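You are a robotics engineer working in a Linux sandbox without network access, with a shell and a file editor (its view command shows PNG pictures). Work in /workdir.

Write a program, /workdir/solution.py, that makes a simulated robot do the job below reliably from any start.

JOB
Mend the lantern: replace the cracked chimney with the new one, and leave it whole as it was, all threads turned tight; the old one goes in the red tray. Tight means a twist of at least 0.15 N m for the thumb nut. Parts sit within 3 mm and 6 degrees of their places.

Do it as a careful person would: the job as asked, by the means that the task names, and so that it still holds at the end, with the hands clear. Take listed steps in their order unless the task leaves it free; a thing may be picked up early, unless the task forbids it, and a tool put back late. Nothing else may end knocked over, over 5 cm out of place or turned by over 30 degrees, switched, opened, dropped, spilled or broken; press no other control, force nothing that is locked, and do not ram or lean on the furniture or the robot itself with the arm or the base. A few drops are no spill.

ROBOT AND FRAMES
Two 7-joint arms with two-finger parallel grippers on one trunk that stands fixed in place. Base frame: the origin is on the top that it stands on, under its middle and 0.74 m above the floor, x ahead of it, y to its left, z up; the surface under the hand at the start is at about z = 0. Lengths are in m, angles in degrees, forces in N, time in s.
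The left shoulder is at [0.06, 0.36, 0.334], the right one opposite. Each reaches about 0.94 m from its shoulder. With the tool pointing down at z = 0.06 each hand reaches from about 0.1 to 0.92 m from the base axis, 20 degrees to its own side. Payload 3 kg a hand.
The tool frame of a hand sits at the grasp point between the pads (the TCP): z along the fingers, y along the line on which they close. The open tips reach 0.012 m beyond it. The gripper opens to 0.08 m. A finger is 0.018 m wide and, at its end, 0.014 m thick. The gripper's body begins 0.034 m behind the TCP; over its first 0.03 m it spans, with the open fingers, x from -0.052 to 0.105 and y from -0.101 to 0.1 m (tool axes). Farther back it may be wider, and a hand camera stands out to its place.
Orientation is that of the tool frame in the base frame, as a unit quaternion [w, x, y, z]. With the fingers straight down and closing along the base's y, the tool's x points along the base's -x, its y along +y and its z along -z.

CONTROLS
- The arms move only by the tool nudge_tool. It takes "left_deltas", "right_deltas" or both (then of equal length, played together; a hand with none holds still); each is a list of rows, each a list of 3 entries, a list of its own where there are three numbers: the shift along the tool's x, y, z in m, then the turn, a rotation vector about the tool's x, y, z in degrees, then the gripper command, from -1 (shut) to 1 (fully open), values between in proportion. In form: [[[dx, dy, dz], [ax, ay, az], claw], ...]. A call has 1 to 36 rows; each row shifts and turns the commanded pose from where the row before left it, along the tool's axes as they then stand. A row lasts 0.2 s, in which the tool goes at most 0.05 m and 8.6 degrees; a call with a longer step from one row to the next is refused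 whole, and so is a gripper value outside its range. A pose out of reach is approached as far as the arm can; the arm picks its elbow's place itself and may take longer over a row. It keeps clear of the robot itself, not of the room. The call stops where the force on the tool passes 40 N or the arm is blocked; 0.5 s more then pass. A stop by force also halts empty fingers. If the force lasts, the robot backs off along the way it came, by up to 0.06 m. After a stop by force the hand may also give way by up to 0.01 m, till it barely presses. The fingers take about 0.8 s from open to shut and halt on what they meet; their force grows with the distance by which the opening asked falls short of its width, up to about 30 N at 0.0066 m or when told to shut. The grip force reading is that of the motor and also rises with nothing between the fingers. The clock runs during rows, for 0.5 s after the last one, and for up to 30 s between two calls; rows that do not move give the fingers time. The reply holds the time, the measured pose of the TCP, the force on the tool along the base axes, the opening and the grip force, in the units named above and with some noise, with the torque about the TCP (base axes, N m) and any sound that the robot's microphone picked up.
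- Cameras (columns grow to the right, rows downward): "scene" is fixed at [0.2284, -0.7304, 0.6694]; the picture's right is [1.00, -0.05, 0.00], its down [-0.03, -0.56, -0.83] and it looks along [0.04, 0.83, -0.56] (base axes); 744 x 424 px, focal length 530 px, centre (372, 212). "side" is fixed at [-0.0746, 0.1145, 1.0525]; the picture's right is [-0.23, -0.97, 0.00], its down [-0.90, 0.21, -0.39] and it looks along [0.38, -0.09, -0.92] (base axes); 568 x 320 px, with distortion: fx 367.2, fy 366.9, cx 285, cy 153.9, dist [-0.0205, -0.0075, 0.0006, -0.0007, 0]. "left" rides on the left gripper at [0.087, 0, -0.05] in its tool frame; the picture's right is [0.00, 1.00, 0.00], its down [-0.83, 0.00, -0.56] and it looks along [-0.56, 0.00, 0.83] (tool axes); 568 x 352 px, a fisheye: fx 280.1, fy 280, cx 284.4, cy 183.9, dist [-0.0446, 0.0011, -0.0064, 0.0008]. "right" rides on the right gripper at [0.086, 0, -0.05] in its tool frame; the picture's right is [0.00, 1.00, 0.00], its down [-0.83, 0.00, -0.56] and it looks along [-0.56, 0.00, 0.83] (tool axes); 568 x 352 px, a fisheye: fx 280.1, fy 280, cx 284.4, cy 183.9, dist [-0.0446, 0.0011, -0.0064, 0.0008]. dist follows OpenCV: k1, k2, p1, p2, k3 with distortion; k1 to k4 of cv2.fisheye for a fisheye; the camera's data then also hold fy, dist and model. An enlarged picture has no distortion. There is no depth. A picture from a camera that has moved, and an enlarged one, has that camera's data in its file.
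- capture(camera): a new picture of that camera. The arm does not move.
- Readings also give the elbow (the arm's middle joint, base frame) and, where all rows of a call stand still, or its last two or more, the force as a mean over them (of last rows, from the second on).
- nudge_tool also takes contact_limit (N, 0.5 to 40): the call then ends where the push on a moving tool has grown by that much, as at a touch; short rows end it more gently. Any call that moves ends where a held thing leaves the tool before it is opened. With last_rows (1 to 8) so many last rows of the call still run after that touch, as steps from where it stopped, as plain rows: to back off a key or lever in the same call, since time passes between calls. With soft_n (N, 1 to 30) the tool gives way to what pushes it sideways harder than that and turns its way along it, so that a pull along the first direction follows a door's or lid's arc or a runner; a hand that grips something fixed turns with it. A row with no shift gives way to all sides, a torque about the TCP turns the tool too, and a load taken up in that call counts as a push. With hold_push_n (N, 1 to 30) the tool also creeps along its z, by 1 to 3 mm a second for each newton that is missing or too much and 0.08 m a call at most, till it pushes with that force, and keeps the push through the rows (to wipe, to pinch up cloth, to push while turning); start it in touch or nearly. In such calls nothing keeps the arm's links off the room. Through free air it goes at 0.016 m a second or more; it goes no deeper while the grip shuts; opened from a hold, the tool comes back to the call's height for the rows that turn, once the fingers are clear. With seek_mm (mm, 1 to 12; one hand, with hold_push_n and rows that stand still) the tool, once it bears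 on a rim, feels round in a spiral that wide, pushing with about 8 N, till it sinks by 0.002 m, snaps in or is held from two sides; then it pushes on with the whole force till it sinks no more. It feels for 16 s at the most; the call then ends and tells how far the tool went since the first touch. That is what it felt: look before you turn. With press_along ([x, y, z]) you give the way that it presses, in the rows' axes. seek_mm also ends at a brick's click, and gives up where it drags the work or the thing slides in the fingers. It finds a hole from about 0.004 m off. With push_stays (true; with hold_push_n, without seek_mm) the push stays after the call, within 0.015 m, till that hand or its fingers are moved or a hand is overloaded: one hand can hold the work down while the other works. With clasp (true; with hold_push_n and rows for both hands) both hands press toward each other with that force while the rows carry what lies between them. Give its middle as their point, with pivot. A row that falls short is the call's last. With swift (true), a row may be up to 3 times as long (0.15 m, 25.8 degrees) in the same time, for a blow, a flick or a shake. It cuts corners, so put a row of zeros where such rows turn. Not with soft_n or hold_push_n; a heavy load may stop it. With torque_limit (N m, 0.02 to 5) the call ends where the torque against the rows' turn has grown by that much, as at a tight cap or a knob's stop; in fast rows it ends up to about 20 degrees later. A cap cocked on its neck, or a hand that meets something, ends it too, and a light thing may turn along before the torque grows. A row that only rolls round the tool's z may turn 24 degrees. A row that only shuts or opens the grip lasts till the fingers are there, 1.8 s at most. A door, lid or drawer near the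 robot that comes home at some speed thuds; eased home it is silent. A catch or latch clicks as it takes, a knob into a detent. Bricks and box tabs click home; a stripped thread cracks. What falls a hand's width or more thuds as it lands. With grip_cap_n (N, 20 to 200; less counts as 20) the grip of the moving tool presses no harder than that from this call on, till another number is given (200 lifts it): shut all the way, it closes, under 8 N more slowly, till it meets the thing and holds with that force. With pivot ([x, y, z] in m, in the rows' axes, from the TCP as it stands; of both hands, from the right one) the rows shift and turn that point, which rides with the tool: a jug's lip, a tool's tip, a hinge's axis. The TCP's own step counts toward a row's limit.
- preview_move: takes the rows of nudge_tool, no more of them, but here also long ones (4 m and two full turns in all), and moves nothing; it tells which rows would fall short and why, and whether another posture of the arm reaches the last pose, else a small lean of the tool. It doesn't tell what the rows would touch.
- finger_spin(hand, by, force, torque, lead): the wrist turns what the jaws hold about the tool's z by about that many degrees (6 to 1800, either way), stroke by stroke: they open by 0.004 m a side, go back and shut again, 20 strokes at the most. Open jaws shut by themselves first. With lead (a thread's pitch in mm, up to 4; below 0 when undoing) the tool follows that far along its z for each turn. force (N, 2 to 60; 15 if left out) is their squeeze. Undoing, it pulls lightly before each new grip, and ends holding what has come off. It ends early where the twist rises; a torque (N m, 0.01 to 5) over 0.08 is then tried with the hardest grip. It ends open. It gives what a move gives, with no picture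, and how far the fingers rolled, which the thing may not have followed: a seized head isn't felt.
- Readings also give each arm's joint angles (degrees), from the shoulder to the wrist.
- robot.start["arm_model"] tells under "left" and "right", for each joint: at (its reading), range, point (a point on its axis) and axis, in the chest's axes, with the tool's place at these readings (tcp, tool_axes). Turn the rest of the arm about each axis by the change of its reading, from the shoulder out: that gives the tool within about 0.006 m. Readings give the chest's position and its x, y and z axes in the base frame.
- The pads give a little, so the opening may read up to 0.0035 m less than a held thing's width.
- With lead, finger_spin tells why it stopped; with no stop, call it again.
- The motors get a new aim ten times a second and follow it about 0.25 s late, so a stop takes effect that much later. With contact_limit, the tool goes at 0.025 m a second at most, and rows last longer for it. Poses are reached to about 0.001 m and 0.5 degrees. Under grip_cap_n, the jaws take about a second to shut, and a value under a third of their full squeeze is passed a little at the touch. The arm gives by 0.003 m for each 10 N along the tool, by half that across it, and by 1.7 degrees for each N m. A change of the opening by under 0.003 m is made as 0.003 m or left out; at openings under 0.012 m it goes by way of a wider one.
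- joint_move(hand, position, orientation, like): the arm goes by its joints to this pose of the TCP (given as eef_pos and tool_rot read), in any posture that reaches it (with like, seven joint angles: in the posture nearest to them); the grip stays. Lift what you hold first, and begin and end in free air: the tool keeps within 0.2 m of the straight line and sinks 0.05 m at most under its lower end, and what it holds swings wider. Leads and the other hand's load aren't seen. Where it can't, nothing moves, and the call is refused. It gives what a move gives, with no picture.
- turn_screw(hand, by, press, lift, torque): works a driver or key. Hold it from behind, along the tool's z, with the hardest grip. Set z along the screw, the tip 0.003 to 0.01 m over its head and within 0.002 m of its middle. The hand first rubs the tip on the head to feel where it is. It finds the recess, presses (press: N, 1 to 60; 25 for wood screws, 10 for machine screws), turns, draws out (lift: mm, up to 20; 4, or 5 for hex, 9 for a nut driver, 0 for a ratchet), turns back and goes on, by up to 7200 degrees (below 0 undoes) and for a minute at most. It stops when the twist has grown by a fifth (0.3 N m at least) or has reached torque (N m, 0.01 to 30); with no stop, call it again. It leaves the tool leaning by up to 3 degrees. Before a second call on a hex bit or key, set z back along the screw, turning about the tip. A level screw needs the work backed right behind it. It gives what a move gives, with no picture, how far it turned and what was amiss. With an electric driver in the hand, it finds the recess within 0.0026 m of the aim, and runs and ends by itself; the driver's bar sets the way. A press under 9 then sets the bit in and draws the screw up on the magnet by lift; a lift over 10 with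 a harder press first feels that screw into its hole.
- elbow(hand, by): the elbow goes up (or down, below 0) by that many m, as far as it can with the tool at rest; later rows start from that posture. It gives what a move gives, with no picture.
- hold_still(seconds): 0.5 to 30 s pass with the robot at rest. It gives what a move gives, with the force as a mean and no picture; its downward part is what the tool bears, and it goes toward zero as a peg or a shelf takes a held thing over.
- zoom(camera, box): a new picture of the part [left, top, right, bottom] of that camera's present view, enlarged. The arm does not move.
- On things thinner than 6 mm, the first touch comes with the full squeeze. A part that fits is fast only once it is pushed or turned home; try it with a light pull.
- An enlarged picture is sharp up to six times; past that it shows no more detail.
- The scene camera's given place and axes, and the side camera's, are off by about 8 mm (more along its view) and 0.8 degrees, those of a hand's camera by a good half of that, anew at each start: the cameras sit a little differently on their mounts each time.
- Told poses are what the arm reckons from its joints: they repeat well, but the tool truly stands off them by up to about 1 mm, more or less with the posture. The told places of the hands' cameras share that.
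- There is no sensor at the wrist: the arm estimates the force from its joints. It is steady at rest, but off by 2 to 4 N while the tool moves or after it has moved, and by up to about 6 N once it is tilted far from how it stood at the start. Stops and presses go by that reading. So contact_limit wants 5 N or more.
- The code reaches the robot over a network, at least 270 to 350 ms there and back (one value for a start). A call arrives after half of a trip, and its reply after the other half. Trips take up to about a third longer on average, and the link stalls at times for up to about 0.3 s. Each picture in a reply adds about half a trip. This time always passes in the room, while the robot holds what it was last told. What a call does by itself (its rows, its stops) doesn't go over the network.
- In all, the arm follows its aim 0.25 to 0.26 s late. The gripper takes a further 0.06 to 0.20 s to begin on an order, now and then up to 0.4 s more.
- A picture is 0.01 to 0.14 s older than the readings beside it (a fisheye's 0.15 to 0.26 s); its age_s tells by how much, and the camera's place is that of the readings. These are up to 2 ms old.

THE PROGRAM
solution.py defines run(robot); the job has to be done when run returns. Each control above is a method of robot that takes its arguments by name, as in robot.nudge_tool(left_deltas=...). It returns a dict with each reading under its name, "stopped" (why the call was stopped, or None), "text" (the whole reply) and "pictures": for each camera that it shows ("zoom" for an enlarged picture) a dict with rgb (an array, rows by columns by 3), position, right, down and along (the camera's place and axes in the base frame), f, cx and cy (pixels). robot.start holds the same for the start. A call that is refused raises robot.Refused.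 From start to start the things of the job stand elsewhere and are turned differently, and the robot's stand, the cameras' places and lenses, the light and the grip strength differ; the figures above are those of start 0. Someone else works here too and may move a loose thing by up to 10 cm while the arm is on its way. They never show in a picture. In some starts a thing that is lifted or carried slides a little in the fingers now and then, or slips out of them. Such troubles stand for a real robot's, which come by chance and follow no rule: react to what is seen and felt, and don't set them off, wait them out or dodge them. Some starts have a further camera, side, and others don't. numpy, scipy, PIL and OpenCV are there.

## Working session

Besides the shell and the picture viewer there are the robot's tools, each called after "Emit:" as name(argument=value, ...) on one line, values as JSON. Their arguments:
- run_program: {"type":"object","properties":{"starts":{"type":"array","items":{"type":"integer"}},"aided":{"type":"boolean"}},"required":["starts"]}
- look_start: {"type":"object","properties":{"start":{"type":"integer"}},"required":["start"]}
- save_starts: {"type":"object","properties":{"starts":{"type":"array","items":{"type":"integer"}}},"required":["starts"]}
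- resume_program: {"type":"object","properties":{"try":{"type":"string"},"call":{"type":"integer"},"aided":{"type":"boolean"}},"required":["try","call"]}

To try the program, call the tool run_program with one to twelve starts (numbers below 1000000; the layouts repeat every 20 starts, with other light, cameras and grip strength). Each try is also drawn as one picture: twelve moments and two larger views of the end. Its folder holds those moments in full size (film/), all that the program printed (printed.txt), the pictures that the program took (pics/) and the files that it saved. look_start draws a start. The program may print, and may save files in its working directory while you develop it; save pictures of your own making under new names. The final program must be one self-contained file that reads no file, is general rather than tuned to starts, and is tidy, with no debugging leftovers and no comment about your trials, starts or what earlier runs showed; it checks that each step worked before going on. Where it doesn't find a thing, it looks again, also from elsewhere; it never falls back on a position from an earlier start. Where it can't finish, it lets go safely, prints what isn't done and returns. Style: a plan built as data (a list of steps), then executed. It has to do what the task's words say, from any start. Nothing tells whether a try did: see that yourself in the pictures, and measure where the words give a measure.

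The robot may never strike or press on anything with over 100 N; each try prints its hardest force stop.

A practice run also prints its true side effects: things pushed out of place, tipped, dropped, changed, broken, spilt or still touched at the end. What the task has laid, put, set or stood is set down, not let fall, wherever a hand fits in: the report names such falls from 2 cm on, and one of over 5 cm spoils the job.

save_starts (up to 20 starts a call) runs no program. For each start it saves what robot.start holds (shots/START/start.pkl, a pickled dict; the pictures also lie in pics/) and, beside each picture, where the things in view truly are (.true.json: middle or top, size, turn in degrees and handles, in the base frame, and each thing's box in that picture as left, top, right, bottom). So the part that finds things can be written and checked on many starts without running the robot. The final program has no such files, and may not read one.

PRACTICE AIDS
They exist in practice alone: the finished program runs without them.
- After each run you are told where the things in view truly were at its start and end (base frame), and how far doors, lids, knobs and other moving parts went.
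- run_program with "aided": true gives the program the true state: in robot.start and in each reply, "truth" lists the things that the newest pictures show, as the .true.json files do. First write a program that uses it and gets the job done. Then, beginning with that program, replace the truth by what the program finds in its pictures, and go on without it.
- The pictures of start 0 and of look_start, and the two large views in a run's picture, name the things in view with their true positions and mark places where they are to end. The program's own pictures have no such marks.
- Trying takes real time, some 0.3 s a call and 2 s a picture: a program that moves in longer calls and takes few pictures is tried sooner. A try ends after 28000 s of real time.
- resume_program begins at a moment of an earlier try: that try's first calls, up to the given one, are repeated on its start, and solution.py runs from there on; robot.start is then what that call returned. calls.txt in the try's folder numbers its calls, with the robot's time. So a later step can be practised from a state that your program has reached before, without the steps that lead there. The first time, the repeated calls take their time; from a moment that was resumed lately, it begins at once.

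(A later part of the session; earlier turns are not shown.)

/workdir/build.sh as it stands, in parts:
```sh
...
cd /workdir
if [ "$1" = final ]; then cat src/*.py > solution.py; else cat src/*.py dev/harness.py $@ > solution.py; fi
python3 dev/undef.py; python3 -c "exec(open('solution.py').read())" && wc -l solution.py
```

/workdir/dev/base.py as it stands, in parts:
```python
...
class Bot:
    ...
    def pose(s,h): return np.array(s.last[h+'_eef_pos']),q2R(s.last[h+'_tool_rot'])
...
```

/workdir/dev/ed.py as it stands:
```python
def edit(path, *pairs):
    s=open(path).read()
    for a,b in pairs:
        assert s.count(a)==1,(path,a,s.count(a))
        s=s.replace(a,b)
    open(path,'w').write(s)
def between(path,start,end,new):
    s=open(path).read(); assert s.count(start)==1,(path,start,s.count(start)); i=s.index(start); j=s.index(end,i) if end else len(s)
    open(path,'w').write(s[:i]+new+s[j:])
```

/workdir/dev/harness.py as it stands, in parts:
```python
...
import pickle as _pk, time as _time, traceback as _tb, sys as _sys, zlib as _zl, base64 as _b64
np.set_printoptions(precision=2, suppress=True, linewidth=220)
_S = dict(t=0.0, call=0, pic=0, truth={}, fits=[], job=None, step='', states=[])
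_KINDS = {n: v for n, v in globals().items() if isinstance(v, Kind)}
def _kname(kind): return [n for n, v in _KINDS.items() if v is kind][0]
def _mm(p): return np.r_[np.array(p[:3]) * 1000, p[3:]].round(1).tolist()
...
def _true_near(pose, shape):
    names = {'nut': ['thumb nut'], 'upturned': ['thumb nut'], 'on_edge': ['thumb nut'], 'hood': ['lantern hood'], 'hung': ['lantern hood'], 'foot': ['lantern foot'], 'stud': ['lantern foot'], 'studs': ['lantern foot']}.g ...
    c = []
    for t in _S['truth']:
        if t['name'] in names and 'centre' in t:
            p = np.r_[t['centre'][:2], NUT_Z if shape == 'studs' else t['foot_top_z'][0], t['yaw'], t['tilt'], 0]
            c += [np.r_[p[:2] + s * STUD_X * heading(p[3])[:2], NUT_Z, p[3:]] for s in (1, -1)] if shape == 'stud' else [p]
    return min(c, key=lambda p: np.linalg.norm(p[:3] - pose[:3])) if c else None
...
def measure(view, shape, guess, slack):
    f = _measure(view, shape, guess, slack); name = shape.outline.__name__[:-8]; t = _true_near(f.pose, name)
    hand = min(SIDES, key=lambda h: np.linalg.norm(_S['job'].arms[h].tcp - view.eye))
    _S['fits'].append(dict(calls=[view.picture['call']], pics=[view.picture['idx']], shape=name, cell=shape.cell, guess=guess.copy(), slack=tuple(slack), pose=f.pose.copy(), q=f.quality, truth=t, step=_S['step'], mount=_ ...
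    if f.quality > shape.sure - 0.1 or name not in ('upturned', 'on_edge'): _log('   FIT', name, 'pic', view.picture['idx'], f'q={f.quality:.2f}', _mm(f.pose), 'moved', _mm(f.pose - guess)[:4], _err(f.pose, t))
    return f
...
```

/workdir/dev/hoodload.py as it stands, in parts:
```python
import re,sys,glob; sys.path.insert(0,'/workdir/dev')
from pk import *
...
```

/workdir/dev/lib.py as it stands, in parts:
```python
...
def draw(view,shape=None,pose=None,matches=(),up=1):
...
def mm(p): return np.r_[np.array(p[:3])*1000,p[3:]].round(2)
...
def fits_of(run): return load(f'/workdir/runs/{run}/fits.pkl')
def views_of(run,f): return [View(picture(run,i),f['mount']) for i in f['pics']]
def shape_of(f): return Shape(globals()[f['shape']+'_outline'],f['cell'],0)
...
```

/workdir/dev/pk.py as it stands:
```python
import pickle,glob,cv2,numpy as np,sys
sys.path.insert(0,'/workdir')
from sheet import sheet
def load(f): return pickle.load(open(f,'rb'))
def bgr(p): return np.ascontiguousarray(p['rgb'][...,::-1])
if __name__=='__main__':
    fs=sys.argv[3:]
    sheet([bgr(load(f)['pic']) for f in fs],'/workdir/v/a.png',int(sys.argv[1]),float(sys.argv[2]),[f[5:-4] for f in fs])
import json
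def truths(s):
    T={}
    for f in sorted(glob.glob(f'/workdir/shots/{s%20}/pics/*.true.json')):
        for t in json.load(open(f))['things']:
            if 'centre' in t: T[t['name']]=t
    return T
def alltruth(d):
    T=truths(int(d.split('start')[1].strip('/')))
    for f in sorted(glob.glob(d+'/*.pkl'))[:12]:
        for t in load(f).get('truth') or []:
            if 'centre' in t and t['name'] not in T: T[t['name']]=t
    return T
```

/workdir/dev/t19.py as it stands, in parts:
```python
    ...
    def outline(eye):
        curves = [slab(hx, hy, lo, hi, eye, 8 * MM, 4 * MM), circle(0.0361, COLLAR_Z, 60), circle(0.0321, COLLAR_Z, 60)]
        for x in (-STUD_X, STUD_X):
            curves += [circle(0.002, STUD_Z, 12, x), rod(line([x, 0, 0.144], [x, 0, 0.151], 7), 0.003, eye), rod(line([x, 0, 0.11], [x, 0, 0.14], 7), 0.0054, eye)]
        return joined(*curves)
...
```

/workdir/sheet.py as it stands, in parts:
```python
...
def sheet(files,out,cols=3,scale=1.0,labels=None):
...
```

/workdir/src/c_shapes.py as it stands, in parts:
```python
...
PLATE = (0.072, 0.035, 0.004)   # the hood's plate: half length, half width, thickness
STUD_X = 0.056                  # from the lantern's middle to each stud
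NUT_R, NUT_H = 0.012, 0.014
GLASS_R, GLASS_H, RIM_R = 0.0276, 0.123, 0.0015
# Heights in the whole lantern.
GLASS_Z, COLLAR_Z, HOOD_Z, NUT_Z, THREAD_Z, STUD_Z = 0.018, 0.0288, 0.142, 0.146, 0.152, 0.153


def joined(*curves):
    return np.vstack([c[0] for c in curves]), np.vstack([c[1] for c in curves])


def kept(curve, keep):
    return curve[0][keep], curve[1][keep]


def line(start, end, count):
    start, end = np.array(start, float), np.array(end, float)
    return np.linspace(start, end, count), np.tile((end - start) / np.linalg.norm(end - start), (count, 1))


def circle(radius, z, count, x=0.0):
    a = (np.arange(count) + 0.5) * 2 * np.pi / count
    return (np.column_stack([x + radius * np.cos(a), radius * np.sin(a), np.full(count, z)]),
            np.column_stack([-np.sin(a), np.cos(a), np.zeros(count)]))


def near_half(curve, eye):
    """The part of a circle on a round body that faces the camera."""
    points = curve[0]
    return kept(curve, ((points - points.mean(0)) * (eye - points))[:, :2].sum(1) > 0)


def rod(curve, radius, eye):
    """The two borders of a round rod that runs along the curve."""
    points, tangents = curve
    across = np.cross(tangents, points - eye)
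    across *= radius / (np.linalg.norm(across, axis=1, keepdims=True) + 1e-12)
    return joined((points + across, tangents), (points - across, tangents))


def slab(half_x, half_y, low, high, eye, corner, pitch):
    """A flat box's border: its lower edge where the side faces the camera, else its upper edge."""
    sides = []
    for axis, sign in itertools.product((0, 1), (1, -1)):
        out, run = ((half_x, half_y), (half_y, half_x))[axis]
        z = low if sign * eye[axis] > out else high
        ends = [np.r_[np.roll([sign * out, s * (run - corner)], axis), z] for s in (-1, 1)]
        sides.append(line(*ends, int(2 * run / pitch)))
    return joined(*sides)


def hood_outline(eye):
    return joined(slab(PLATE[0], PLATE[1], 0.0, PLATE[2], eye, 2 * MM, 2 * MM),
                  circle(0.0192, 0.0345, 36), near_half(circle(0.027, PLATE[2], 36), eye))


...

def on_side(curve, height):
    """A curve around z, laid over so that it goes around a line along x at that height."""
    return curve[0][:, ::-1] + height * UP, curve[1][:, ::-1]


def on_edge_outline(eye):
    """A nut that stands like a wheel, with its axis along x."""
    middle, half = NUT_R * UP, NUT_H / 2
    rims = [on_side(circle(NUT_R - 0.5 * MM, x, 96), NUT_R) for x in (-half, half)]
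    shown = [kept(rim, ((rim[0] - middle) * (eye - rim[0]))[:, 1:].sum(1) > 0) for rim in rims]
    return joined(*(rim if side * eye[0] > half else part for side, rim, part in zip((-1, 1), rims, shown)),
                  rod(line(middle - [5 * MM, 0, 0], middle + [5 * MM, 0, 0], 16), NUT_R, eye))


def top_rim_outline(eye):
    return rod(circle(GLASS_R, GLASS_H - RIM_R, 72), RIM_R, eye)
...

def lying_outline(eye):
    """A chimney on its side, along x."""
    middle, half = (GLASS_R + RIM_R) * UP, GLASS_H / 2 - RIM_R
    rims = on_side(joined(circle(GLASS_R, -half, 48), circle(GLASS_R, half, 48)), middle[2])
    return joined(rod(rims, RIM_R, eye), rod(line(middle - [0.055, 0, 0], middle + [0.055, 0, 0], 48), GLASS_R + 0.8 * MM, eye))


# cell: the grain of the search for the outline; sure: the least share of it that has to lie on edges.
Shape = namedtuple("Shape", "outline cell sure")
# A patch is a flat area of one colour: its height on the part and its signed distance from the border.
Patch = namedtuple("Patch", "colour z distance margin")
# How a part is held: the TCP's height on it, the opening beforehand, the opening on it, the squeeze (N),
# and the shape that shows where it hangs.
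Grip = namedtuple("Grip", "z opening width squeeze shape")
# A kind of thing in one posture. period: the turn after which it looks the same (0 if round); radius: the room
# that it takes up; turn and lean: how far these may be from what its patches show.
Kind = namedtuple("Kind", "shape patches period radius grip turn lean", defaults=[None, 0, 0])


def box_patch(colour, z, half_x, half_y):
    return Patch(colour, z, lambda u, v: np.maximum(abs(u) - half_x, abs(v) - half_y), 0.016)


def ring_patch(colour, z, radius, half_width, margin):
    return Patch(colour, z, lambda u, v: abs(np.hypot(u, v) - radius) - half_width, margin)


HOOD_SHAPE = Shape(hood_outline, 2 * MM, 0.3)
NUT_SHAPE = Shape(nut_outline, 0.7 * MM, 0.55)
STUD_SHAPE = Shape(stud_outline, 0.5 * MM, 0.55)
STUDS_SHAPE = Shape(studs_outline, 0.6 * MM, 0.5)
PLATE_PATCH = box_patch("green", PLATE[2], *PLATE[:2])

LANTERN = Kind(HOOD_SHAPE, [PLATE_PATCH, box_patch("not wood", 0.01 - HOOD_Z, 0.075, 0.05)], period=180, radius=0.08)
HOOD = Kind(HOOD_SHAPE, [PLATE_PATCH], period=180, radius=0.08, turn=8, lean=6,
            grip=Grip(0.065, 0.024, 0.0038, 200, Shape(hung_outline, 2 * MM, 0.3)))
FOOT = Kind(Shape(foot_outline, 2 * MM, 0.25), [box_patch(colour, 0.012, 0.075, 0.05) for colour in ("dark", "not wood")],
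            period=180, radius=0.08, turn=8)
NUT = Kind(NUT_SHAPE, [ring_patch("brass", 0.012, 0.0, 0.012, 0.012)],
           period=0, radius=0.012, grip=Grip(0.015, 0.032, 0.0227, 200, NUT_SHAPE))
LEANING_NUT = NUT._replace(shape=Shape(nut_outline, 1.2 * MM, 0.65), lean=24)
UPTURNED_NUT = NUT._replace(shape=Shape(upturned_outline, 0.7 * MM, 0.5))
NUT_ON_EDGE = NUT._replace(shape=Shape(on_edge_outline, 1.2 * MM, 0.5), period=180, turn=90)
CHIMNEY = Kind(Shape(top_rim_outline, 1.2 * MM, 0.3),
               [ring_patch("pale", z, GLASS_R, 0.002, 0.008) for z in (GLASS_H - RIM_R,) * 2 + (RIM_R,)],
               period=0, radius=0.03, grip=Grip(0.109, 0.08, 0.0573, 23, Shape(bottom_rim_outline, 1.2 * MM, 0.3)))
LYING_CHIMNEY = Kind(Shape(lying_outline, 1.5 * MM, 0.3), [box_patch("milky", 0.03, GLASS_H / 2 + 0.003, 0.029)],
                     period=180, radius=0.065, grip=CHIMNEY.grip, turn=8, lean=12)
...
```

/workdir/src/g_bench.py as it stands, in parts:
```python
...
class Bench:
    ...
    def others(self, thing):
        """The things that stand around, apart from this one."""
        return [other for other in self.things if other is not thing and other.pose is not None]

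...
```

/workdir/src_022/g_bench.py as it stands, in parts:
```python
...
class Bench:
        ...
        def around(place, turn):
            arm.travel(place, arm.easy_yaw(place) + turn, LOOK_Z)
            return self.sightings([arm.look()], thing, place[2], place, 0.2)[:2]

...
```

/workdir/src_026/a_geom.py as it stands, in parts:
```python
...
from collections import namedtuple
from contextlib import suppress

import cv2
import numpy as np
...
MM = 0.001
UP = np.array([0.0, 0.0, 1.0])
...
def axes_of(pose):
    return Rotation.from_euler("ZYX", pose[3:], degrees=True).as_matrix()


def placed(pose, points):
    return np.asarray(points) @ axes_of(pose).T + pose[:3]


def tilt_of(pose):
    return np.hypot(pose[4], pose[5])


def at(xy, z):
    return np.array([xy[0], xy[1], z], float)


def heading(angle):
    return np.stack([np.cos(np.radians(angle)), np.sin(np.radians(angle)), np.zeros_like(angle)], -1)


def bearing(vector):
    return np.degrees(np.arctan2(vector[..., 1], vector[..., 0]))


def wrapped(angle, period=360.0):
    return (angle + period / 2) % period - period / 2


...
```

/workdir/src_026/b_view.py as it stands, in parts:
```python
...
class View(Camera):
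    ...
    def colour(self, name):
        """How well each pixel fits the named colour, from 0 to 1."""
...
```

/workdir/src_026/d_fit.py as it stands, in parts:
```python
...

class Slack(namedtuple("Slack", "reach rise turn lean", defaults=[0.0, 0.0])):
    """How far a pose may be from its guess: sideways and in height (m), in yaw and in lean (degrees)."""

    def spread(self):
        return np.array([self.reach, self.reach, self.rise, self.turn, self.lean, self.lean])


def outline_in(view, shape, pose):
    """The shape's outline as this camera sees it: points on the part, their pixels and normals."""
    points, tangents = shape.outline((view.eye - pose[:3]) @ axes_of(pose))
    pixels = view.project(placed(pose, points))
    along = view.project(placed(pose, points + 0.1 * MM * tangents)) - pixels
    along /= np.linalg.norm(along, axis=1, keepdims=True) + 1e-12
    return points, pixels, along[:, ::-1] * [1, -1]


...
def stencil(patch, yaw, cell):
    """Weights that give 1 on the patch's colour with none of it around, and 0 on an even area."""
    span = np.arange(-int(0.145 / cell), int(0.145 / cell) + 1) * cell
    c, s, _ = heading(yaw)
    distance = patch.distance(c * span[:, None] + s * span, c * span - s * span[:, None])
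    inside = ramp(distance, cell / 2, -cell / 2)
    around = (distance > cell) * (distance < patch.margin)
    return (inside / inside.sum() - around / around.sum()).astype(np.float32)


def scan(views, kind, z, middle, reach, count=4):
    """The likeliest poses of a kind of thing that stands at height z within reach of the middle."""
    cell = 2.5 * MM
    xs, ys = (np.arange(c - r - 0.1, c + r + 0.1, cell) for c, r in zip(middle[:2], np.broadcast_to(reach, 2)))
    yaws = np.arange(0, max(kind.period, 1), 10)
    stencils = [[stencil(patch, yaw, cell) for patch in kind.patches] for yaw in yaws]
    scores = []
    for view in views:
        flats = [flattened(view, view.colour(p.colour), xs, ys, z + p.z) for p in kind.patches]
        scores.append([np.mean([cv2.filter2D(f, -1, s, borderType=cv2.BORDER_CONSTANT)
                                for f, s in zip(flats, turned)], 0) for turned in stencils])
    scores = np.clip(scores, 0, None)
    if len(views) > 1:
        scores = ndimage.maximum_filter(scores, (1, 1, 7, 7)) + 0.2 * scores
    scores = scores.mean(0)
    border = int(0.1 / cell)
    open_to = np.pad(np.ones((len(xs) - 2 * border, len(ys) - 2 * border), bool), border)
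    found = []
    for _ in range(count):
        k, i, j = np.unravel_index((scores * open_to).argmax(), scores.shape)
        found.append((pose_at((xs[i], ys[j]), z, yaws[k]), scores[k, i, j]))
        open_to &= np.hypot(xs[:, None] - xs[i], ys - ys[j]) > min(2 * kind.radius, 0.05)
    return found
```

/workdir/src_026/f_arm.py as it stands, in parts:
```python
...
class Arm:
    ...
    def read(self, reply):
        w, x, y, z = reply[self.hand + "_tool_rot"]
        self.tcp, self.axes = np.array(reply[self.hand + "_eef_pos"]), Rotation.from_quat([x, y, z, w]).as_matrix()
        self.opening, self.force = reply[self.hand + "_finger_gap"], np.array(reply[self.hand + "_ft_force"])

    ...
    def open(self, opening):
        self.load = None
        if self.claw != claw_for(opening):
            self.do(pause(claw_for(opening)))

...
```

View /workdir/v/a.png

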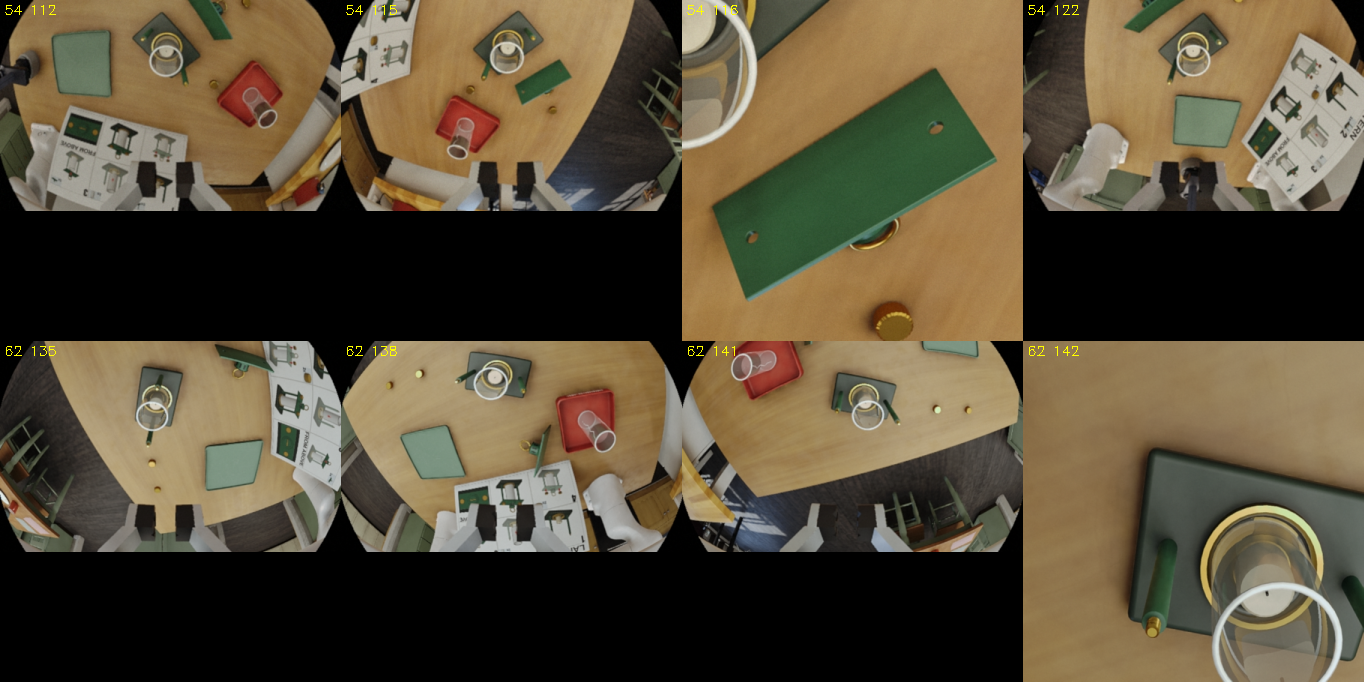

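```bash
cd /workdir && cat > dev/t21.py <<'EOF'
from lib import *
run='026_start54'; F=fits_of(run)
inner=np.array([0,0,0.0334,-90,0,-115.2])
def plate(eye):
    e=(eye-inner[:3])@axes_of(inner); lo,hi=(0,PLATE[2]) if e[2]>0 else (PLATE[2],0)
    p,t=slab(PLATE[0],PLATE[1],lo,hi,e,2*MM,2*MM); return placed(inner,p),t@axes_of(inner).T
S=Shape(plate,2*MM,0.6)
f=[f for f in F if f['pics']==[116]][0]; v=views_of(run,f)[0]
for flip in (90,-90):
    t0=time.time(); fit=measure(v,S,f['guess']*[1,1,0,1,1,1]+[0,0,0,flip,0,0],Slack(0.03,0.006,8,4)); print(mm(fit.pose),fit.quality,time.time()-t0)
    if fit.quality>0.6: best=fit
print(f['truth'])
def ring(zc,R,r,inn):
    def o(eye):
        e=(eye-inn[:3])@axes_of(inn); p,t=circle(R,0,72); c=(p[:,[0,2,1]]+zc*UP,t[:,[0,2,1]]); p,t=rod(c,r,e); return placed(inn,p),t@axes_of(inn).T
    return Shape(o,MM,0)
ims=[draw(v,S,best.pose),draw(v,ring(0.055,0.0165,0.0025,inner),best.pose)]
g=[f for f in F if f.get('by','').startswith('calibrate')]
for f in (g[1],g[3]):
    v=views_of(run,f)[0]
    best=max(((measure(v,ring(zc,R,r,np.zeros(6)),f['pose'],Slack(0.0003,0.0003)).quality,zc,R,r) for zc in (0.053,0.054,0.055,0.056,0.057,0.058) for R in (0.014,0.015,0.016,0.017,0.018) for r in (0.002,0.0025))); print(best)
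    ims.append(draw(v,ring(*best[1:],np.zeros(6)),f['pose']))
sheet(ims,'/workdir/v/a.png',2,1.0,list('abcd'))
EOF
python3 dev/t21.py
```

```text
[560.53 247.33  -5.47 228.12   2.4   -0.37] 0.45776830594898493 0.1907191276550293
[529.47 216.95  -0.61  47.71  -0.06  -0.34] 0.9638230630880268 0.1802535057067871
[  0.549   0.241  -0.031 138.    116.      0.   ]
(np.float64(0.6851482490243548), 0.055, 0.015, 0.002)
(np.float64(0.6774653746572142), 0.056, 0.015, 0.002)
```

View /workdir/v/a.png

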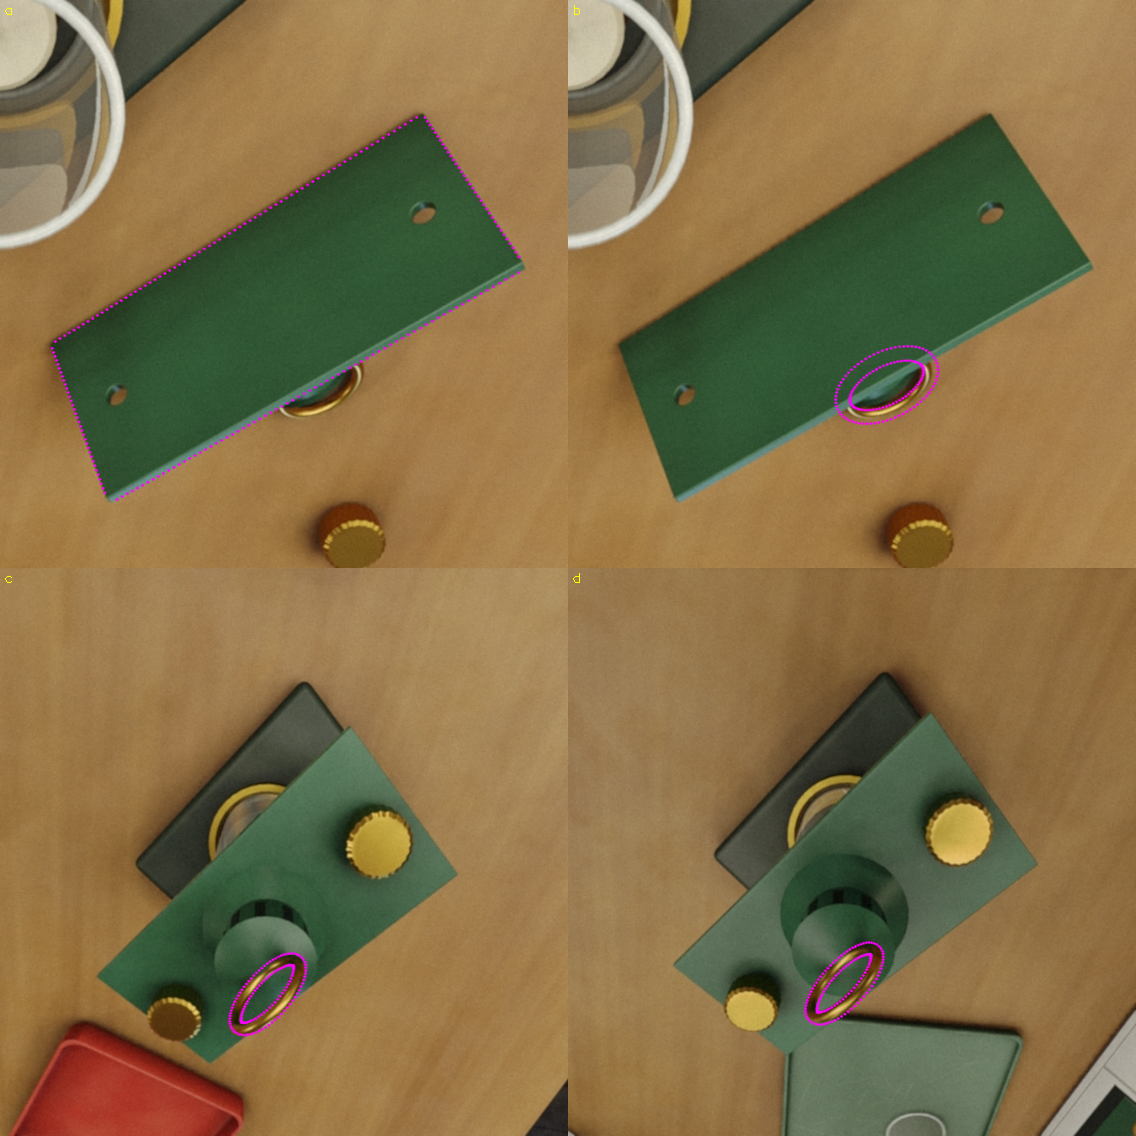

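```bash
cd /workdir && cat > dev/e_027.py <<'EOF'
import sys; sys.path.insert(0,'/workdir/dev')
from ed import *
edit('src/a_geom.py',
('''def tilt_of(pose):
    return np.hypot(pose[4], pose[5])
''','''def tilt_of(pose):
    return np.degrees(np.arccos(np.prod(np.cos(np.radians(pose[4:])))))


def facing(pose, yaw):
    """The pose of a part that looks the same from both ends, taken from the end that is nearer to a yaw."""
    return pose if abs(wrapped(yaw - pose[3])) < 90 else pose * [1, 1, 1, 1, -1, -1] + [0, 0, 0, 180, 0, 0]


def tool_axes(yaw, tilt=0.0, bank=0.0):
    """A hand's axes.

    Its yaw is the way that its camera faces. Its tilt, about the line on which the fingers close, is 0 when they
    point straight down and grows as they swing toward the camera's side. Its bank is a further turn about them.
    """
    angles = np.stack(np.broadcast_arrays(yaw, 180 + tilt, bank), -1)
    return Rotation.from_euler("ZYZ", angles.reshape(-1, 3), degrees=True).as_matrix().reshape(*angles.shape, 3)
'''))
edit('src/c_shapes.py',
('''    """A flat box's border: its lower edge where the side faces the camera, else its upper edge."""
''','''    """A flat box's border: the far edge of each side that faces the camera, and the near edge of the others."""
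'''),
('''        z = low if sign * eye[axis] > out else high
''','''        z = low if (sign * eye[axis] > out) == (eye[2] > 0) else high
'''),
('''GLASS_Z, COLLAR_Z, HOOD_Z, NUT_Z, THREAD_Z, STUD_Z = 0.018, 0.0288, 0.142, 0.146, 0.152, 0.153
''','''GLASS_Z, COLLAR_Z, HOOD_Z, NUT_Z, THREAD_Z, STUD_Z = 0.018, 0.0288, 0.142, 0.146, 0.152, 0.153
# The pose of each part when it lies on its side with its top toward x. The hood then rests on an edge and its ring.
HOOD_LYING = np.array([0.0, 0.0, 0.0334, -90, 0, -115.2])
NUT_LYING = np.array([-NUT_H / 2, 0.0, NUT_R, -90, 0, -90])
GLASS_LYING = np.array([-GLASS_H / 2, 0.0, GLASS_R + RIM_R, -90, 0, -90])
'''),
('''def on_side(curve, height):
    """A curve around z, laid over so that it goes around a line along x at that height."""
    return curve[0][:, ::-1] + height * UP, curve[1][:, ::-1]


def on_edge_outline(eye):
    """A nut that stands like a wheel, with its axis along x."""
    middle, half = NUT_R * UP, NUT_H / 2
    rims = [on_side(circle(NUT_R - 0.5 * MM, x, 96), NUT_R) for x in (-half, half)]
    shown = [kept(rim, ((rim[0] - middle) * (eye - rim[0]))[:, 1:].sum(1) > 0) for rim in rims]
    return joined(*(rim if side * eye[0] > half else part for side, rim, part in zip((-1, 1), rims, shown)),
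                  rod(line(middle - [5 * MM, 0, 0], middle + [5 * MM, 0, 0], 16), NUT_R, eye))


''',''),
('''def lying_outline(eye):
    """A chimney on its side, along x."""
    middle, half = (GLASS_R + RIM_R) * UP, GLASS_H / 2 - RIM_R
    rims = on_side(joined(circle(GLASS_R, -half, 48), circle(GLASS_R, half, 48)), middle[2])
    return joined(rod(rims, RIM_R, eye), rod(line(middle - [0.055, 0, 0], middle + [0.055, 0, 0], 48), GLASS_R + 0.8 * MM, eye))
''','''def plate_outline(eye):
    return slab(PLATE[0], PLATE[1], 0.0, PLATE[2], eye, 2 * MM, 2 * MM)


def wheel_outline(eye):
    """A nut from its side: all of the face that shows, and the near half of the other."""
    faces = [(circle(NUT_R - 0.5 * MM, z, 96), shows) for z, shows in ((0.0, eye[2] < 0), (NUT_H, eye[2] > NUT_H))]
    return joined(*(face if shows else near_half(face, eye) for face, shows in faces),
                  rod(line(2 * MM * UP, 12 * MM * UP, 16), NUT_R, eye))


def tube_outline(eye):
    """The outer border of a chimney, from its side."""
    ends = [near_half(circle(GLASS_R + 0.5 * MM, z, 96), -eye if shows else eye)
            for z, shows in ((0.0, eye[2] < 0), (GLASS_H, eye[2] > GLASS_H))]
    return joined(*ends, rod(line(6 * MM * UP, (GLASS_H - 6 * MM) * UP, 48), GLASS_R + 0.8 * MM, eye))


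def laid_over(outline, lying):
    """The outline of a part that lies in the given pose."""
    def turned(eye):
        points, tangents = outline((eye - lying[:3]) @ axes_of(lying))
        return placed(lying, points), tangents @ axes_of(lying).T

    return turned
'''),
('''    return joined(slab(PLATE[0], PLATE[1], 0.0, PLATE[2], eye, 2 * MM, 2 * MM),
                  circle(0.0192, 0.0345, 36), near_half(circle(0.027, PLATE[2], 36), eye))''',
'''    return joined(plate_outline(eye), circle(0.0192, 0.0345, 36), near_half(circle(0.027, PLATE[2], 36), eye))'''),
)
s=open('src/c_shapes.py').read()
po='''def plate_outline(eye):
    return slab(PLATE[0], PLATE[1], 0.0, PLATE[2], eye, 2 * MM, 2 * MM)


'''
s=s.replace(po,'').replace('def hood_outline(eye):',po+'def hood_outline(eye):')
s=s[:s.index('# cell: the grain')]+'''# cell: the grain of the search for the outline; sure: the least share of it that has to lie on edges.
Shape = namedtuple("Shape", "outline cell sure")
# A flat area of one colour: its height on the part, its signed distance from the border,
# and between which distances there is none of that colour.
Patch = namedtuple("Patch", "colour z distance around")


class Slack(namedtuple("Slack", "reach rise turn lean", defaults=[0.0, 0.0])):
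    """How far a pose may be from its guess: sideways and in height (m), in yaw and in lean (degrees)."""

    def spread(self):
        return np.array([self.reach, self.reach, self.rise, self.turn, self.lean, self.lean])


class Grip(NamedTuple):
    """How a part is held."""
    z: float                         # the TCP's height on it
    opening: float                   # of the fingers, before they close
    width: float                     # and when they have closed
    squeeze: float                   # in N
    shape: Shape = None              # what shows of it in the fingers
    x: float = 0.0                   # how far off its middle the TCP is
    tilts: tuple = (0, -20, 20, 40)  # the hand's tilts that will do, the best first
    righting: float = 0.0            # by how much the hand has to be tilted for it to settle upright


class Kind(NamedTuple):
    """A kind of thing in one posture."""
    shape: Shape
    patches: list
    period: float                         # the turn after which it looks the same; 0 if it is round
    radius: float                         # the room that it takes up
    bulk: list                            # boxes that hold it: half length, half width, height
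    slack: Slack = Slack(0.012, 0.012)    # how far its pose may be from what its patches show
    grip: Grip = None
    lying: np.ndarray = np.zeros(6)       # the pose of the upright part in this posture


def box_patch(colour, z, half_x, half_y, gap=0.003):
    return Patch(colour, z, lambda u, v: np.maximum(abs(u) - half_x, abs(v) - half_y), (gap, gap + 0.013))


def ring_patch(colour, z, radius, half_width, margin):
    return Patch(colour, z, lambda u, v: abs(np.hypot(u, v) - radius) - half_width, (2.5 * MM, margin))


HOOD_SHAPE = Shape(hood_outline, 2 * MM, 0.47)
NUT_SHAPE = Shape(nut_outline, 0.7 * MM, 0.55)
STUD_SHAPE = Shape(stud_outline, 0.5 * MM, 0.55)
STUDS_SHAPE = Shape(studs_outline, 0.6 * MM, 0.5)

HOOD = Kind(HOOD_SHAPE, [box_patch("green", PLATE[2], *PLATE[:2])], 180, 0.08, [PLATE, (0.02, 0.02, 0.074)],
            Slack(0.012, 0.012, 8, 6), Grip(0.065, 0.024, 0.0038, 200, Shape(hung_outline, 2 * MM, 0.3)))
LYING_HOOD = Kind(Shape(laid_over(plate_outline, HOOD_LYING), 2 * MM, 0.62), [box_patch("green", 0.033, 0.014, PLATE[0], 0.026)],
                  360, 0.08, [(0.035, PLATE[0], 0.066)], Slack(0.03, 0.006, 10, 4),
                  Grip(0.0165, 0.06, 0.034, 200, x=0.0507, tilts=(35, 45, 25), righting=75), HOOD_LYING)
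LANTERN = HOOD._replace(patches=[*HOOD.patches, box_patch("not wood", 0.01 - HOOD_Z, 0.075, 0.05)])
FOOT = Kind(Shape(foot_outline, 2 * MM, 0.25), [box_patch(colour, 0.012, 0.075, 0.05) for colour in ("dark", "not wood")],
            180, 0.08, [(0.075, 0.05, COLLAR_Z), (STUD_X + 0.006, 0.006, STUD_Z)], Slack(0.012, 0.012, 8))
NUT = Kind(NUT_SHAPE, [ring_patch("brass", 0.012, 0.0, NUT_R, 0.012)], 0, NUT_R, [(NUT_R, NUT_R, NUT_H)],
           grip=Grip(0.015, 0.032, 0.0227, 200, NUT_SHAPE))
LEANING_NUT = NUT._replace(shape=Shape(nut_outline, 1.2 * MM, 0.65), slack=Slack(0.012, 0.012, lean=24))
UPTURNED_NUT = NUT._replace(shape=Shape(upturned_outline, 0.7 * MM, 0.5))
NUT_ON_EDGE = NUT._replace(shape=Shape(laid_over(wheel_outline, NUT_LYING), 1.2 * MM, 0.58), period=180,
                           slack=Slack(0.012, 0.012, 90), grip=NUT.grip._replace(righting=40), lying=NUT_LYING)
CHIMNEY = Kind(Shape(top_rim_outline, 1.2 * MM, 0.3),
               [ring_patch("pale", z, GLASS_R, 0.002, 0.008) for z in (GLASS_H - RIM_R,) * 2 + (RIM_R,)],
               0, 0.03, [(0.028, 0.028, GLASS_H)], grip=Grip(0.109, 0.08, 0.0573, 23, Shape(bottom_rim_outline, 1.2 * MM, 0.3)))
LYING_CHIMNEY = Kind(Shape(laid_over(tube_outline, GLASS_LYING), 1.5 * MM, 0.3), [box_patch("milky", 0.03, GLASS_H / 2 + 0.003, 0.029)],
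                     180, 0.065, [(GLASS_H / 2, 0.03, 0.06)], Slack(0.012, 0.012, 8, 12),
                     CHIMNEY.grip._replace(x=GLASS_H / 2 - 0.015, z=0.0336, tilts=(35, 45, 22), righting=90), GLASS_LYING)
TRAY = Kind(None, [box_patch("red", 0.02, 0.085, 0.085)], 90, 0.03, [])
'''
open('src/c_shapes.py','w').write(s)
edit('src/a_geom.py',('from contextlib import suppress\n','from contextlib import suppress\nfrom typing import NamedTuple\n'))
between('src/d_fit.py','class Slack(','def outline_in','')
edit('src/d_fit.py',('''    around = (distance > cell) * (distance < patch.margin)
''','''    around = (distance > patch.around[0]) * (distance < patch.around[1])
'''),
('''    yaws = np.arange(0, max(kind.period, 1), 10)
''','''    yaws = np.arange(0, np.clip(kind.period, 1, 180), 10)
'''))
EOF
cat dev/ed.py; python3 dev/e_027.py; grep -n "gap=0.003" src/c_shapes.py
```

```text
def edit(path, *pairs):
    s=open(path).read()
    for a,b in pairs:
        assert s.count(a)==1,(path,a,s.count(a))
        s=s.replace(a,b)
    open(path,'w').write(s)
def between(path,start,end,new):
    s=open(path).read(); assert s.count(start)==1,(path,start,s.count(start)); i=s.index(start); j=s.index(end,i) if end else len(s)
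    open(path,'w').write(s[:i]+new+s[j:])
177:def box_patch(colour, z, half_x, half_y, gap=0.003):
```

```bash
cd /workdir && python3 - <<'EOF'
import sys; sys.path.insert(0,'/workdir/dev')
from ed import *
edit('src/c_shapes.py',('gap=0.003):','gap=2.5 * MM):'),('(gap, gap + 0.013))','(gap, gap + 0.0135))'))
edit('dev/lib.py',("np.set_printoptions","tumbled_outline, lying_outline, on_edge_outline = (k.shape.outline for k in (LYING_HOOD, LYING_CHIMNEY, NUT_ON_EDGE))\nnp.set_printoptions"))
edit('dev/harness.py',("def _kname(kind)","for _k, _n in ((LYING_HOOD, 'tumbled'), (LYING_CHIMNEY, 'lying'), (NUT_ON_EDGE, 'on_edge')): _k.shape.outline.__name__ = _n + '_outline'\ndef _kname(kind)"),
 ("'hung': ['lantern hood'],","'hung': ['lantern hood'], 'tumbled': ['lantern hood'],"))
EOF
cat > dev/t22.py <<'EOF'
from lib import *
import collections
D=collections.defaultdict(list)
for run in sorted(os.listdir('/workdir/runs')):
    if run[:3] not in ('026','024','023','021','020','019'): continue
    try: F=fits_of(run)
    except Exception: continue
    seen=set()
    for f in F:
        if f['shape'] not in ('lying','on_edge') or f.get('agreed') or f['truth'] is None or (f['pics'][0],f['shape']) in seen: continue
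        t=f['truth']; d=np.hypot(*(f['guess'][:2]-t[:2])); true=d<0.02 and 60<t[4]<120
        if f['shape']=='on_edge' and not true and d<0.02 and np.random.rand()>0.1: continue
        seen.add((f['pics'][0],f['shape']))
        v=views_of(run,f)[-1]; sl=Slack(*f['slack'])
        fits=[measure(v,shape_of(f),f['guess'],sl._replace(rise=r)) for r in (0.003,0.012)]; g=max(fits,key=lambda x:x.quality)
        D[f['shape'],true].append(g.quality)
        if true: print(run,f['pics'],f['shape'],'old %.2f new %.2f'%(f['q'],g.quality),mm(g.pose),'err',((placed(g.pose,(0.029 if f['shape']=='lying' else 0.012)*UP)-t[:3])[:2]*1e3).round(1))
for k,v in D.items(): print(k,len(v),np.percentile(v,[0,5,50,95,100]).round(2))
EOF
python3 dev/t22.py
```

```text
026_start52 [108] lying old 0.30 new 0.59 [ 316.32 -324.39   16.35  -11.86   13.57   11.24] err [0.7 2.7]
026_start52 [109] lying old 0.45 new 0.52 [ 312.8  -328.83   24.08  -10.68   15.56    8.46] err [-1.4 -0.4]
026_start52 [111] lying old 0.37 new 0.55 [ 310.08 -338.12   27.82  -10.92   17.34  -12.59] err [-1.4  0.5]
026_start52 [112] lying old 0.44 new 0.54 [ 312.36 -327.3    29.51  -11.4    18.59   11.21] err [-0.9 -0.6]
026_start52 [113] lying old 0.49 new 0.56 [ 310.74 -331.93   28.35  -11.27   18.46    1.45] err [-1.4 -0.4]
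026_start52 [114] lying old 0.39 new 0.58 [ 310.67 -330.04   27.03  -12.16   17.3     0.93] err [-2.   1.7]
026_start53 [136] on_edge old 0.78 new 0.82 [606.47 137.61  -9.86 210.46   0.     0.  ] err [ 5.5 -4.4]
026_start53 [137] on_edge old 0.64 new 0.51 [598.46 140.47  -7.51  33.75   0.     0.  ] err [-2.5 -1.5]
026_start53 [138] on_edge old 0.63 new 0.76 [604.61 143.15  -9.7   28.69   0.     0.  ] err [3.6 1.1]
026_start53 [139] on_edge old 0.49 new 0.49 [600.34 140.99  -1.69  34.06   0.     0.  ] err [-0.7 -1. ]
026_start53 [140] on_edge old 0.62 new 0.66 [598.5  139.77  -9.92  30.48   0.     0.  ] err [-2.5 -2.2]
026_start53 [141] on_edge old 0.62 new 0.67 [598.48 139.99  -9.22  30.99   0.     0.  ] err [-2.5 -2. ]
026_start53 [142] on_edge old 0.72 new 0.72 [603.34 143.29   1.41  30.43   0.     0.  ] err [2.3 1.3]
026_start57 [101] lying old 0.21 new 0.45 [465.28 299.85  13.55 -83.02  -0.13   1.93] err [ 2.3 -0.2]
026_start57 [106] lying old 0.23 new 0.27 [463.38 300.37   7.62 -83.18   1.32  -0.3 ] err [ 1.6 -0.3]
026_start57 [110] lying old 0.20 new 0.19 [457.16 297.44   6.09 -83.21  -0.16 -11.25] err [ 0.8 -1.8]
026_start57 [119] lying old 0.36 new 0.40 [463.94 299.04   5.86 -83.04   0.4   -0.1 ] err [ 2.  -1.2]
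026_start57 [120] lying old 0.37 new 0.47 [461.77 298.43   7.12 -82.76  -0.96  -3.19] err [ 1.3 -0.9]
026_start57 [122] lying old 0.42 new 0.48 [453.63 297.78   8.73 -82.83  -1.28 -18.85] err [ 0.8 -0.4]
026_start57 [123] lying old 0.32 new 0.46 [462.41 298.72   6.86 -82.89  -1.11  -1.55] err [ 1.1 -0.6]
026_start57 [124] lying old 0.39 new 0.48 [462.71 298.56   7.48 -82.85  -1.41  -1.22] err [ 1.2 -0.7]
026_start57 [125] lying old 0.11 new 0.50 [463.51 299.46   7.04 -82.59  -0.95  -0.77] err [ 1.8 -0. ]
026_start57 [127] lying old 0.28 new 0.47 [455.88 298.     7.67 -82.94  -0.74 -14.95] err [ 1.3 -0.7]
026_start57 [128] lying old 0.20 new 0.44 [473.78 299.92   8.48 -83.07  -0.8   19.5 ] err [ 2.1 -0.9]
026_start57 [129] lying old 0.34 new 0.50 [467.96 299.23   7.8  -82.77  -1.7    9.44] err [ 1.1 -0.5]
026_start57 [130] lying old 0.32 new 0.50 [468.81 300.11   7.01 -82.58  -1.1   10.53] err [ 1.5 -0. ]
026_start58 [190] on_edge old 0.72 new 0.80 [646.07  10.85 -10.79  75.11   0.     0.  ] err [ 1.1 -3.2]
026_start58 [191] on_edge old 0.84 new 0.88 [644.03  11.29  -9.35  75.75   0.     0.  ] err [-1.  -2.7]
026_start58 [192] on_edge old 0.89 new 0.90 [644.14  11.28  -8.9   75.77   0.     0.  ] err [-0.9 -2.7]
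026_start58 [193] on_edge old 0.85 new 0.87 [644.13  11.23  -9.09  75.74   0.     0.  ] err [-0.9 -2.8]
026_start58 [194] on_edge old 0.71 new 0.70 [644.28  14.12   0.9   79.37   0.     0.  ] err [-0.7  0.1]
026_start59 [118] lying old 0.33 new 0.47 [445.84 108.75  -4.6  -90.86  -0.69 -18.51] err [ 0.  -3.1]
026_start59 [119] lying old 0.47 new 0.56 [455.98 111.29   6.37 -90.84  -0.63   2.91] err [-0.5 -0.4]
026_start59 [121] lying old 0.42 new 0.52 [462.21 112.22   6.84 -90.4    0.86  15.28] err [-0.4 -0.1]
026_start59 [122] lying old 0.34 new 0.50 [456.38 112.49   6.31 -90.43   0.81   3.55] err [-0.4  0.1]
026_start59 [123] lying old 0.37 new 0.45 [453.99 112.49   6.46 -91.04   1.11   0.08] err [-1.1 -0.1]
026_start59 [124] lying old 0.35 new 0.44 [453.58 111.21   6.66 -90.62   1.42   0.14] err [-1.5 -1.5]
026_start62 [93] on_edge old 0.64 new 0.64 [747.01 252.38  -5.45 224.78   0.     0.  ] err [ 1.  -2.6]
026_start62 [94] on_edge old 0.70 new 0.75 [742.24 252.21 -10.03  44.81   0.     0.  ] err [-3.8 -2.8]
026_start62 [95] on_edge old 0.51 new 0.86 [742.17 251.87 -11.03  44.42   0.     0.  ] err [-3.8 -3.1]
026_start62 [96] on_edge old 0.68 new 0.83 [742.46 251.84 -10.2   44.28   0.     0.  ] err [-3.5 -3.2]
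026_start62 [97] on_edge old 0.71 new 0.72 [744.22 254.49   0.4   46.72   0.     0.  ] err [-1.8 -0.5]
('on_edge', np.False_) 41 [0.   0.01 0.32 0.44 0.47]
('lying', np.True_) 25 [0.19 0.29 0.48 0.57 0.59]
('on_edge', np.True_) 17 [0.49 0.5  0.75 0.88 0.9 ]
('lying', np.False_) 12 [0.   0.   0.15 0.28 0.35]
```

```bash
cd /workdir && cat > dev/t23.py <<'EOF'
from lib import *
S={'lying':[], 'on_edge':[]}
for run in sorted(os.listdir('/workdir/runs')):
    if run[:3] not in ('026',): continue
    F=fits_of(run); seen=set()
    for f in F:
        if f['shape'] not in S or f.get('agreed') or f['truth'] is None or (f['pics'][0],f['shape']) in seen: continue
        t=f['truth']; d=np.hypot(*(f['guess'][:2]-t[:2]))
        if d<0.02 and 60<t[4]<120: seen.add((f['pics'][0],f['shape'])); S[f['shape']].append((views_of(run,f)[-1],f))
def wheel(r,inset,rs):
    def o(eye):
        faces = [(circle(r, z, 96), shows) for z, shows in ((inset, eye[2] < 0), (NUT_H-inset, eye[2] > NUT_H))]
        return joined(*(face if shows else near_half(face, eye) for face, shows in faces), rod(line(2 * MM * UP, 12 * MM * UP, 16), rs, eye))
    return Shape(laid_over(o,NUT_LYING),1.2*MM,0)
for r in (0.0107,0.0111,0.0115):
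  for inset in (0,0.0003):
    for rs in (0.0117,0.012):
        g=[measure(v,wheel(r,inset,rs),f['pose']*[1,1,0,1,1,1],Slack(0.006,0.012,10)) for v,f in S['on_edge']]
        q=np.array([x.quality for x in g]); z=np.array([x.pose[2] for x in g])*1e3
        print(r,inset,rs,np.percentile(q,[0,25,50]).round(2),z.mean().round(1),z.std().round(1))
def tube(r,out,rs):
    def o(eye):
        ends = [near_half(circle(r, z, 96), -eye if shows else eye) for z, shows in ((-out, eye[2] < 0), (GLASS_H+out, eye[2] > GLASS_H))]
        return joined(*ends, rod(line(6 * MM * UP, (GLASS_H - 6 * MM) * UP, 48), rs, eye))
    return Shape(laid_over(o,GLASS_LYING),1.5*MM,0)
for r in (0.0281,0.0288):
  for out in (0,-0.0005,-0.001):
    for rs in (0.0284,0.0288):
        g=[measure(v,tube(r,out,rs),f['pose'],Slack(0.006,0.012,2,3)) for v,f in S['lying']]
        q=np.array([x.quality for x in g]); z=np.array([x.pose[2] for x in g[6:]])*1e3
        print(r,out,rs,np.percentile(q,[0,10,25,50]).round(2),z.mean().round(1),z.std().round(1))
EOF
python3 dev/t23.py
```

```text
0.0107 0 0.0117 [0.68 0.76 0.84] 0.9 1.5
0.0107 0 0.012 [0.58 0.74 0.82] -1.5 2.5
0.0107 0.0003 0.0117 [0.59 0.69 0.84] 6.1 1.4
0.0107 0.0003 0.012 [0.55 0.63 0.72] 3.9 3.6
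0.0111 0 0.0117 [0.45 0.52 0.63] -2.9 2.9
0.0111 0 0.012 [0.58 0.67 0.87] -4.2 3.2
0.0111 0.0003 0.0117 [0.58 0.68 0.8 ] 3.2 0.8
0.0111 0.0003 0.012 [0.49 0.67 0.78] -0.1 2.3
0.0115 0 0.0117 [0.36 0.4  0.57] -7.9 4.5
0.0115 0 0.012 [0.53 0.68 0.76] -7.4 4.4
0.0115 0.0003 0.0117 [0.5  0.64 0.68] -0.4 1.5
0.0115 0.0003 0.012 [0.49 0.66 0.69] -3.1 2.8
0.0281 0 0.0284 [0.2  0.3  0.44 0.48] 5.7 4.4
0.0281 0 0.0288 [0.31 0.43 0.67 0.72] 5.1 6.2
0.0281 -0.0005 0.0284 [0.28 0.37 0.5  0.52] 8.0 4.6
0.0281 -0.0005 0.0288 [0.31 0.44 0.68 0.75] 6.8 6.6
0.0281 -0.001 0.0284 [0.28 0.44 0.7  0.75] 9.9 5.3
0.0281 -0.001 0.0288 [0.24 0.47 0.64 0.82] 9.6 5.2
0.0288 0 0.0284 [0.17 0.28 0.41 0.46] 4.5 3.8
0.0288 0 0.0288 [0.29 0.42 0.55 0.62] 4.0 5.7
0.0288 -0.0005 0.0284 [0.22 0.29 0.42 0.49] 6.6 4.1
0.0288 -0.0005 0.0288 [0.29 0.46 0.69 0.77] 5.8 6.2
0.0288 -0.001 0.0284 [0.27 0.42 0.52 0.58] 8.6 4.7
0.0288 -0.001 0.0288 [0.28 0.45 0.7  0.77] 7.3 6.7
```

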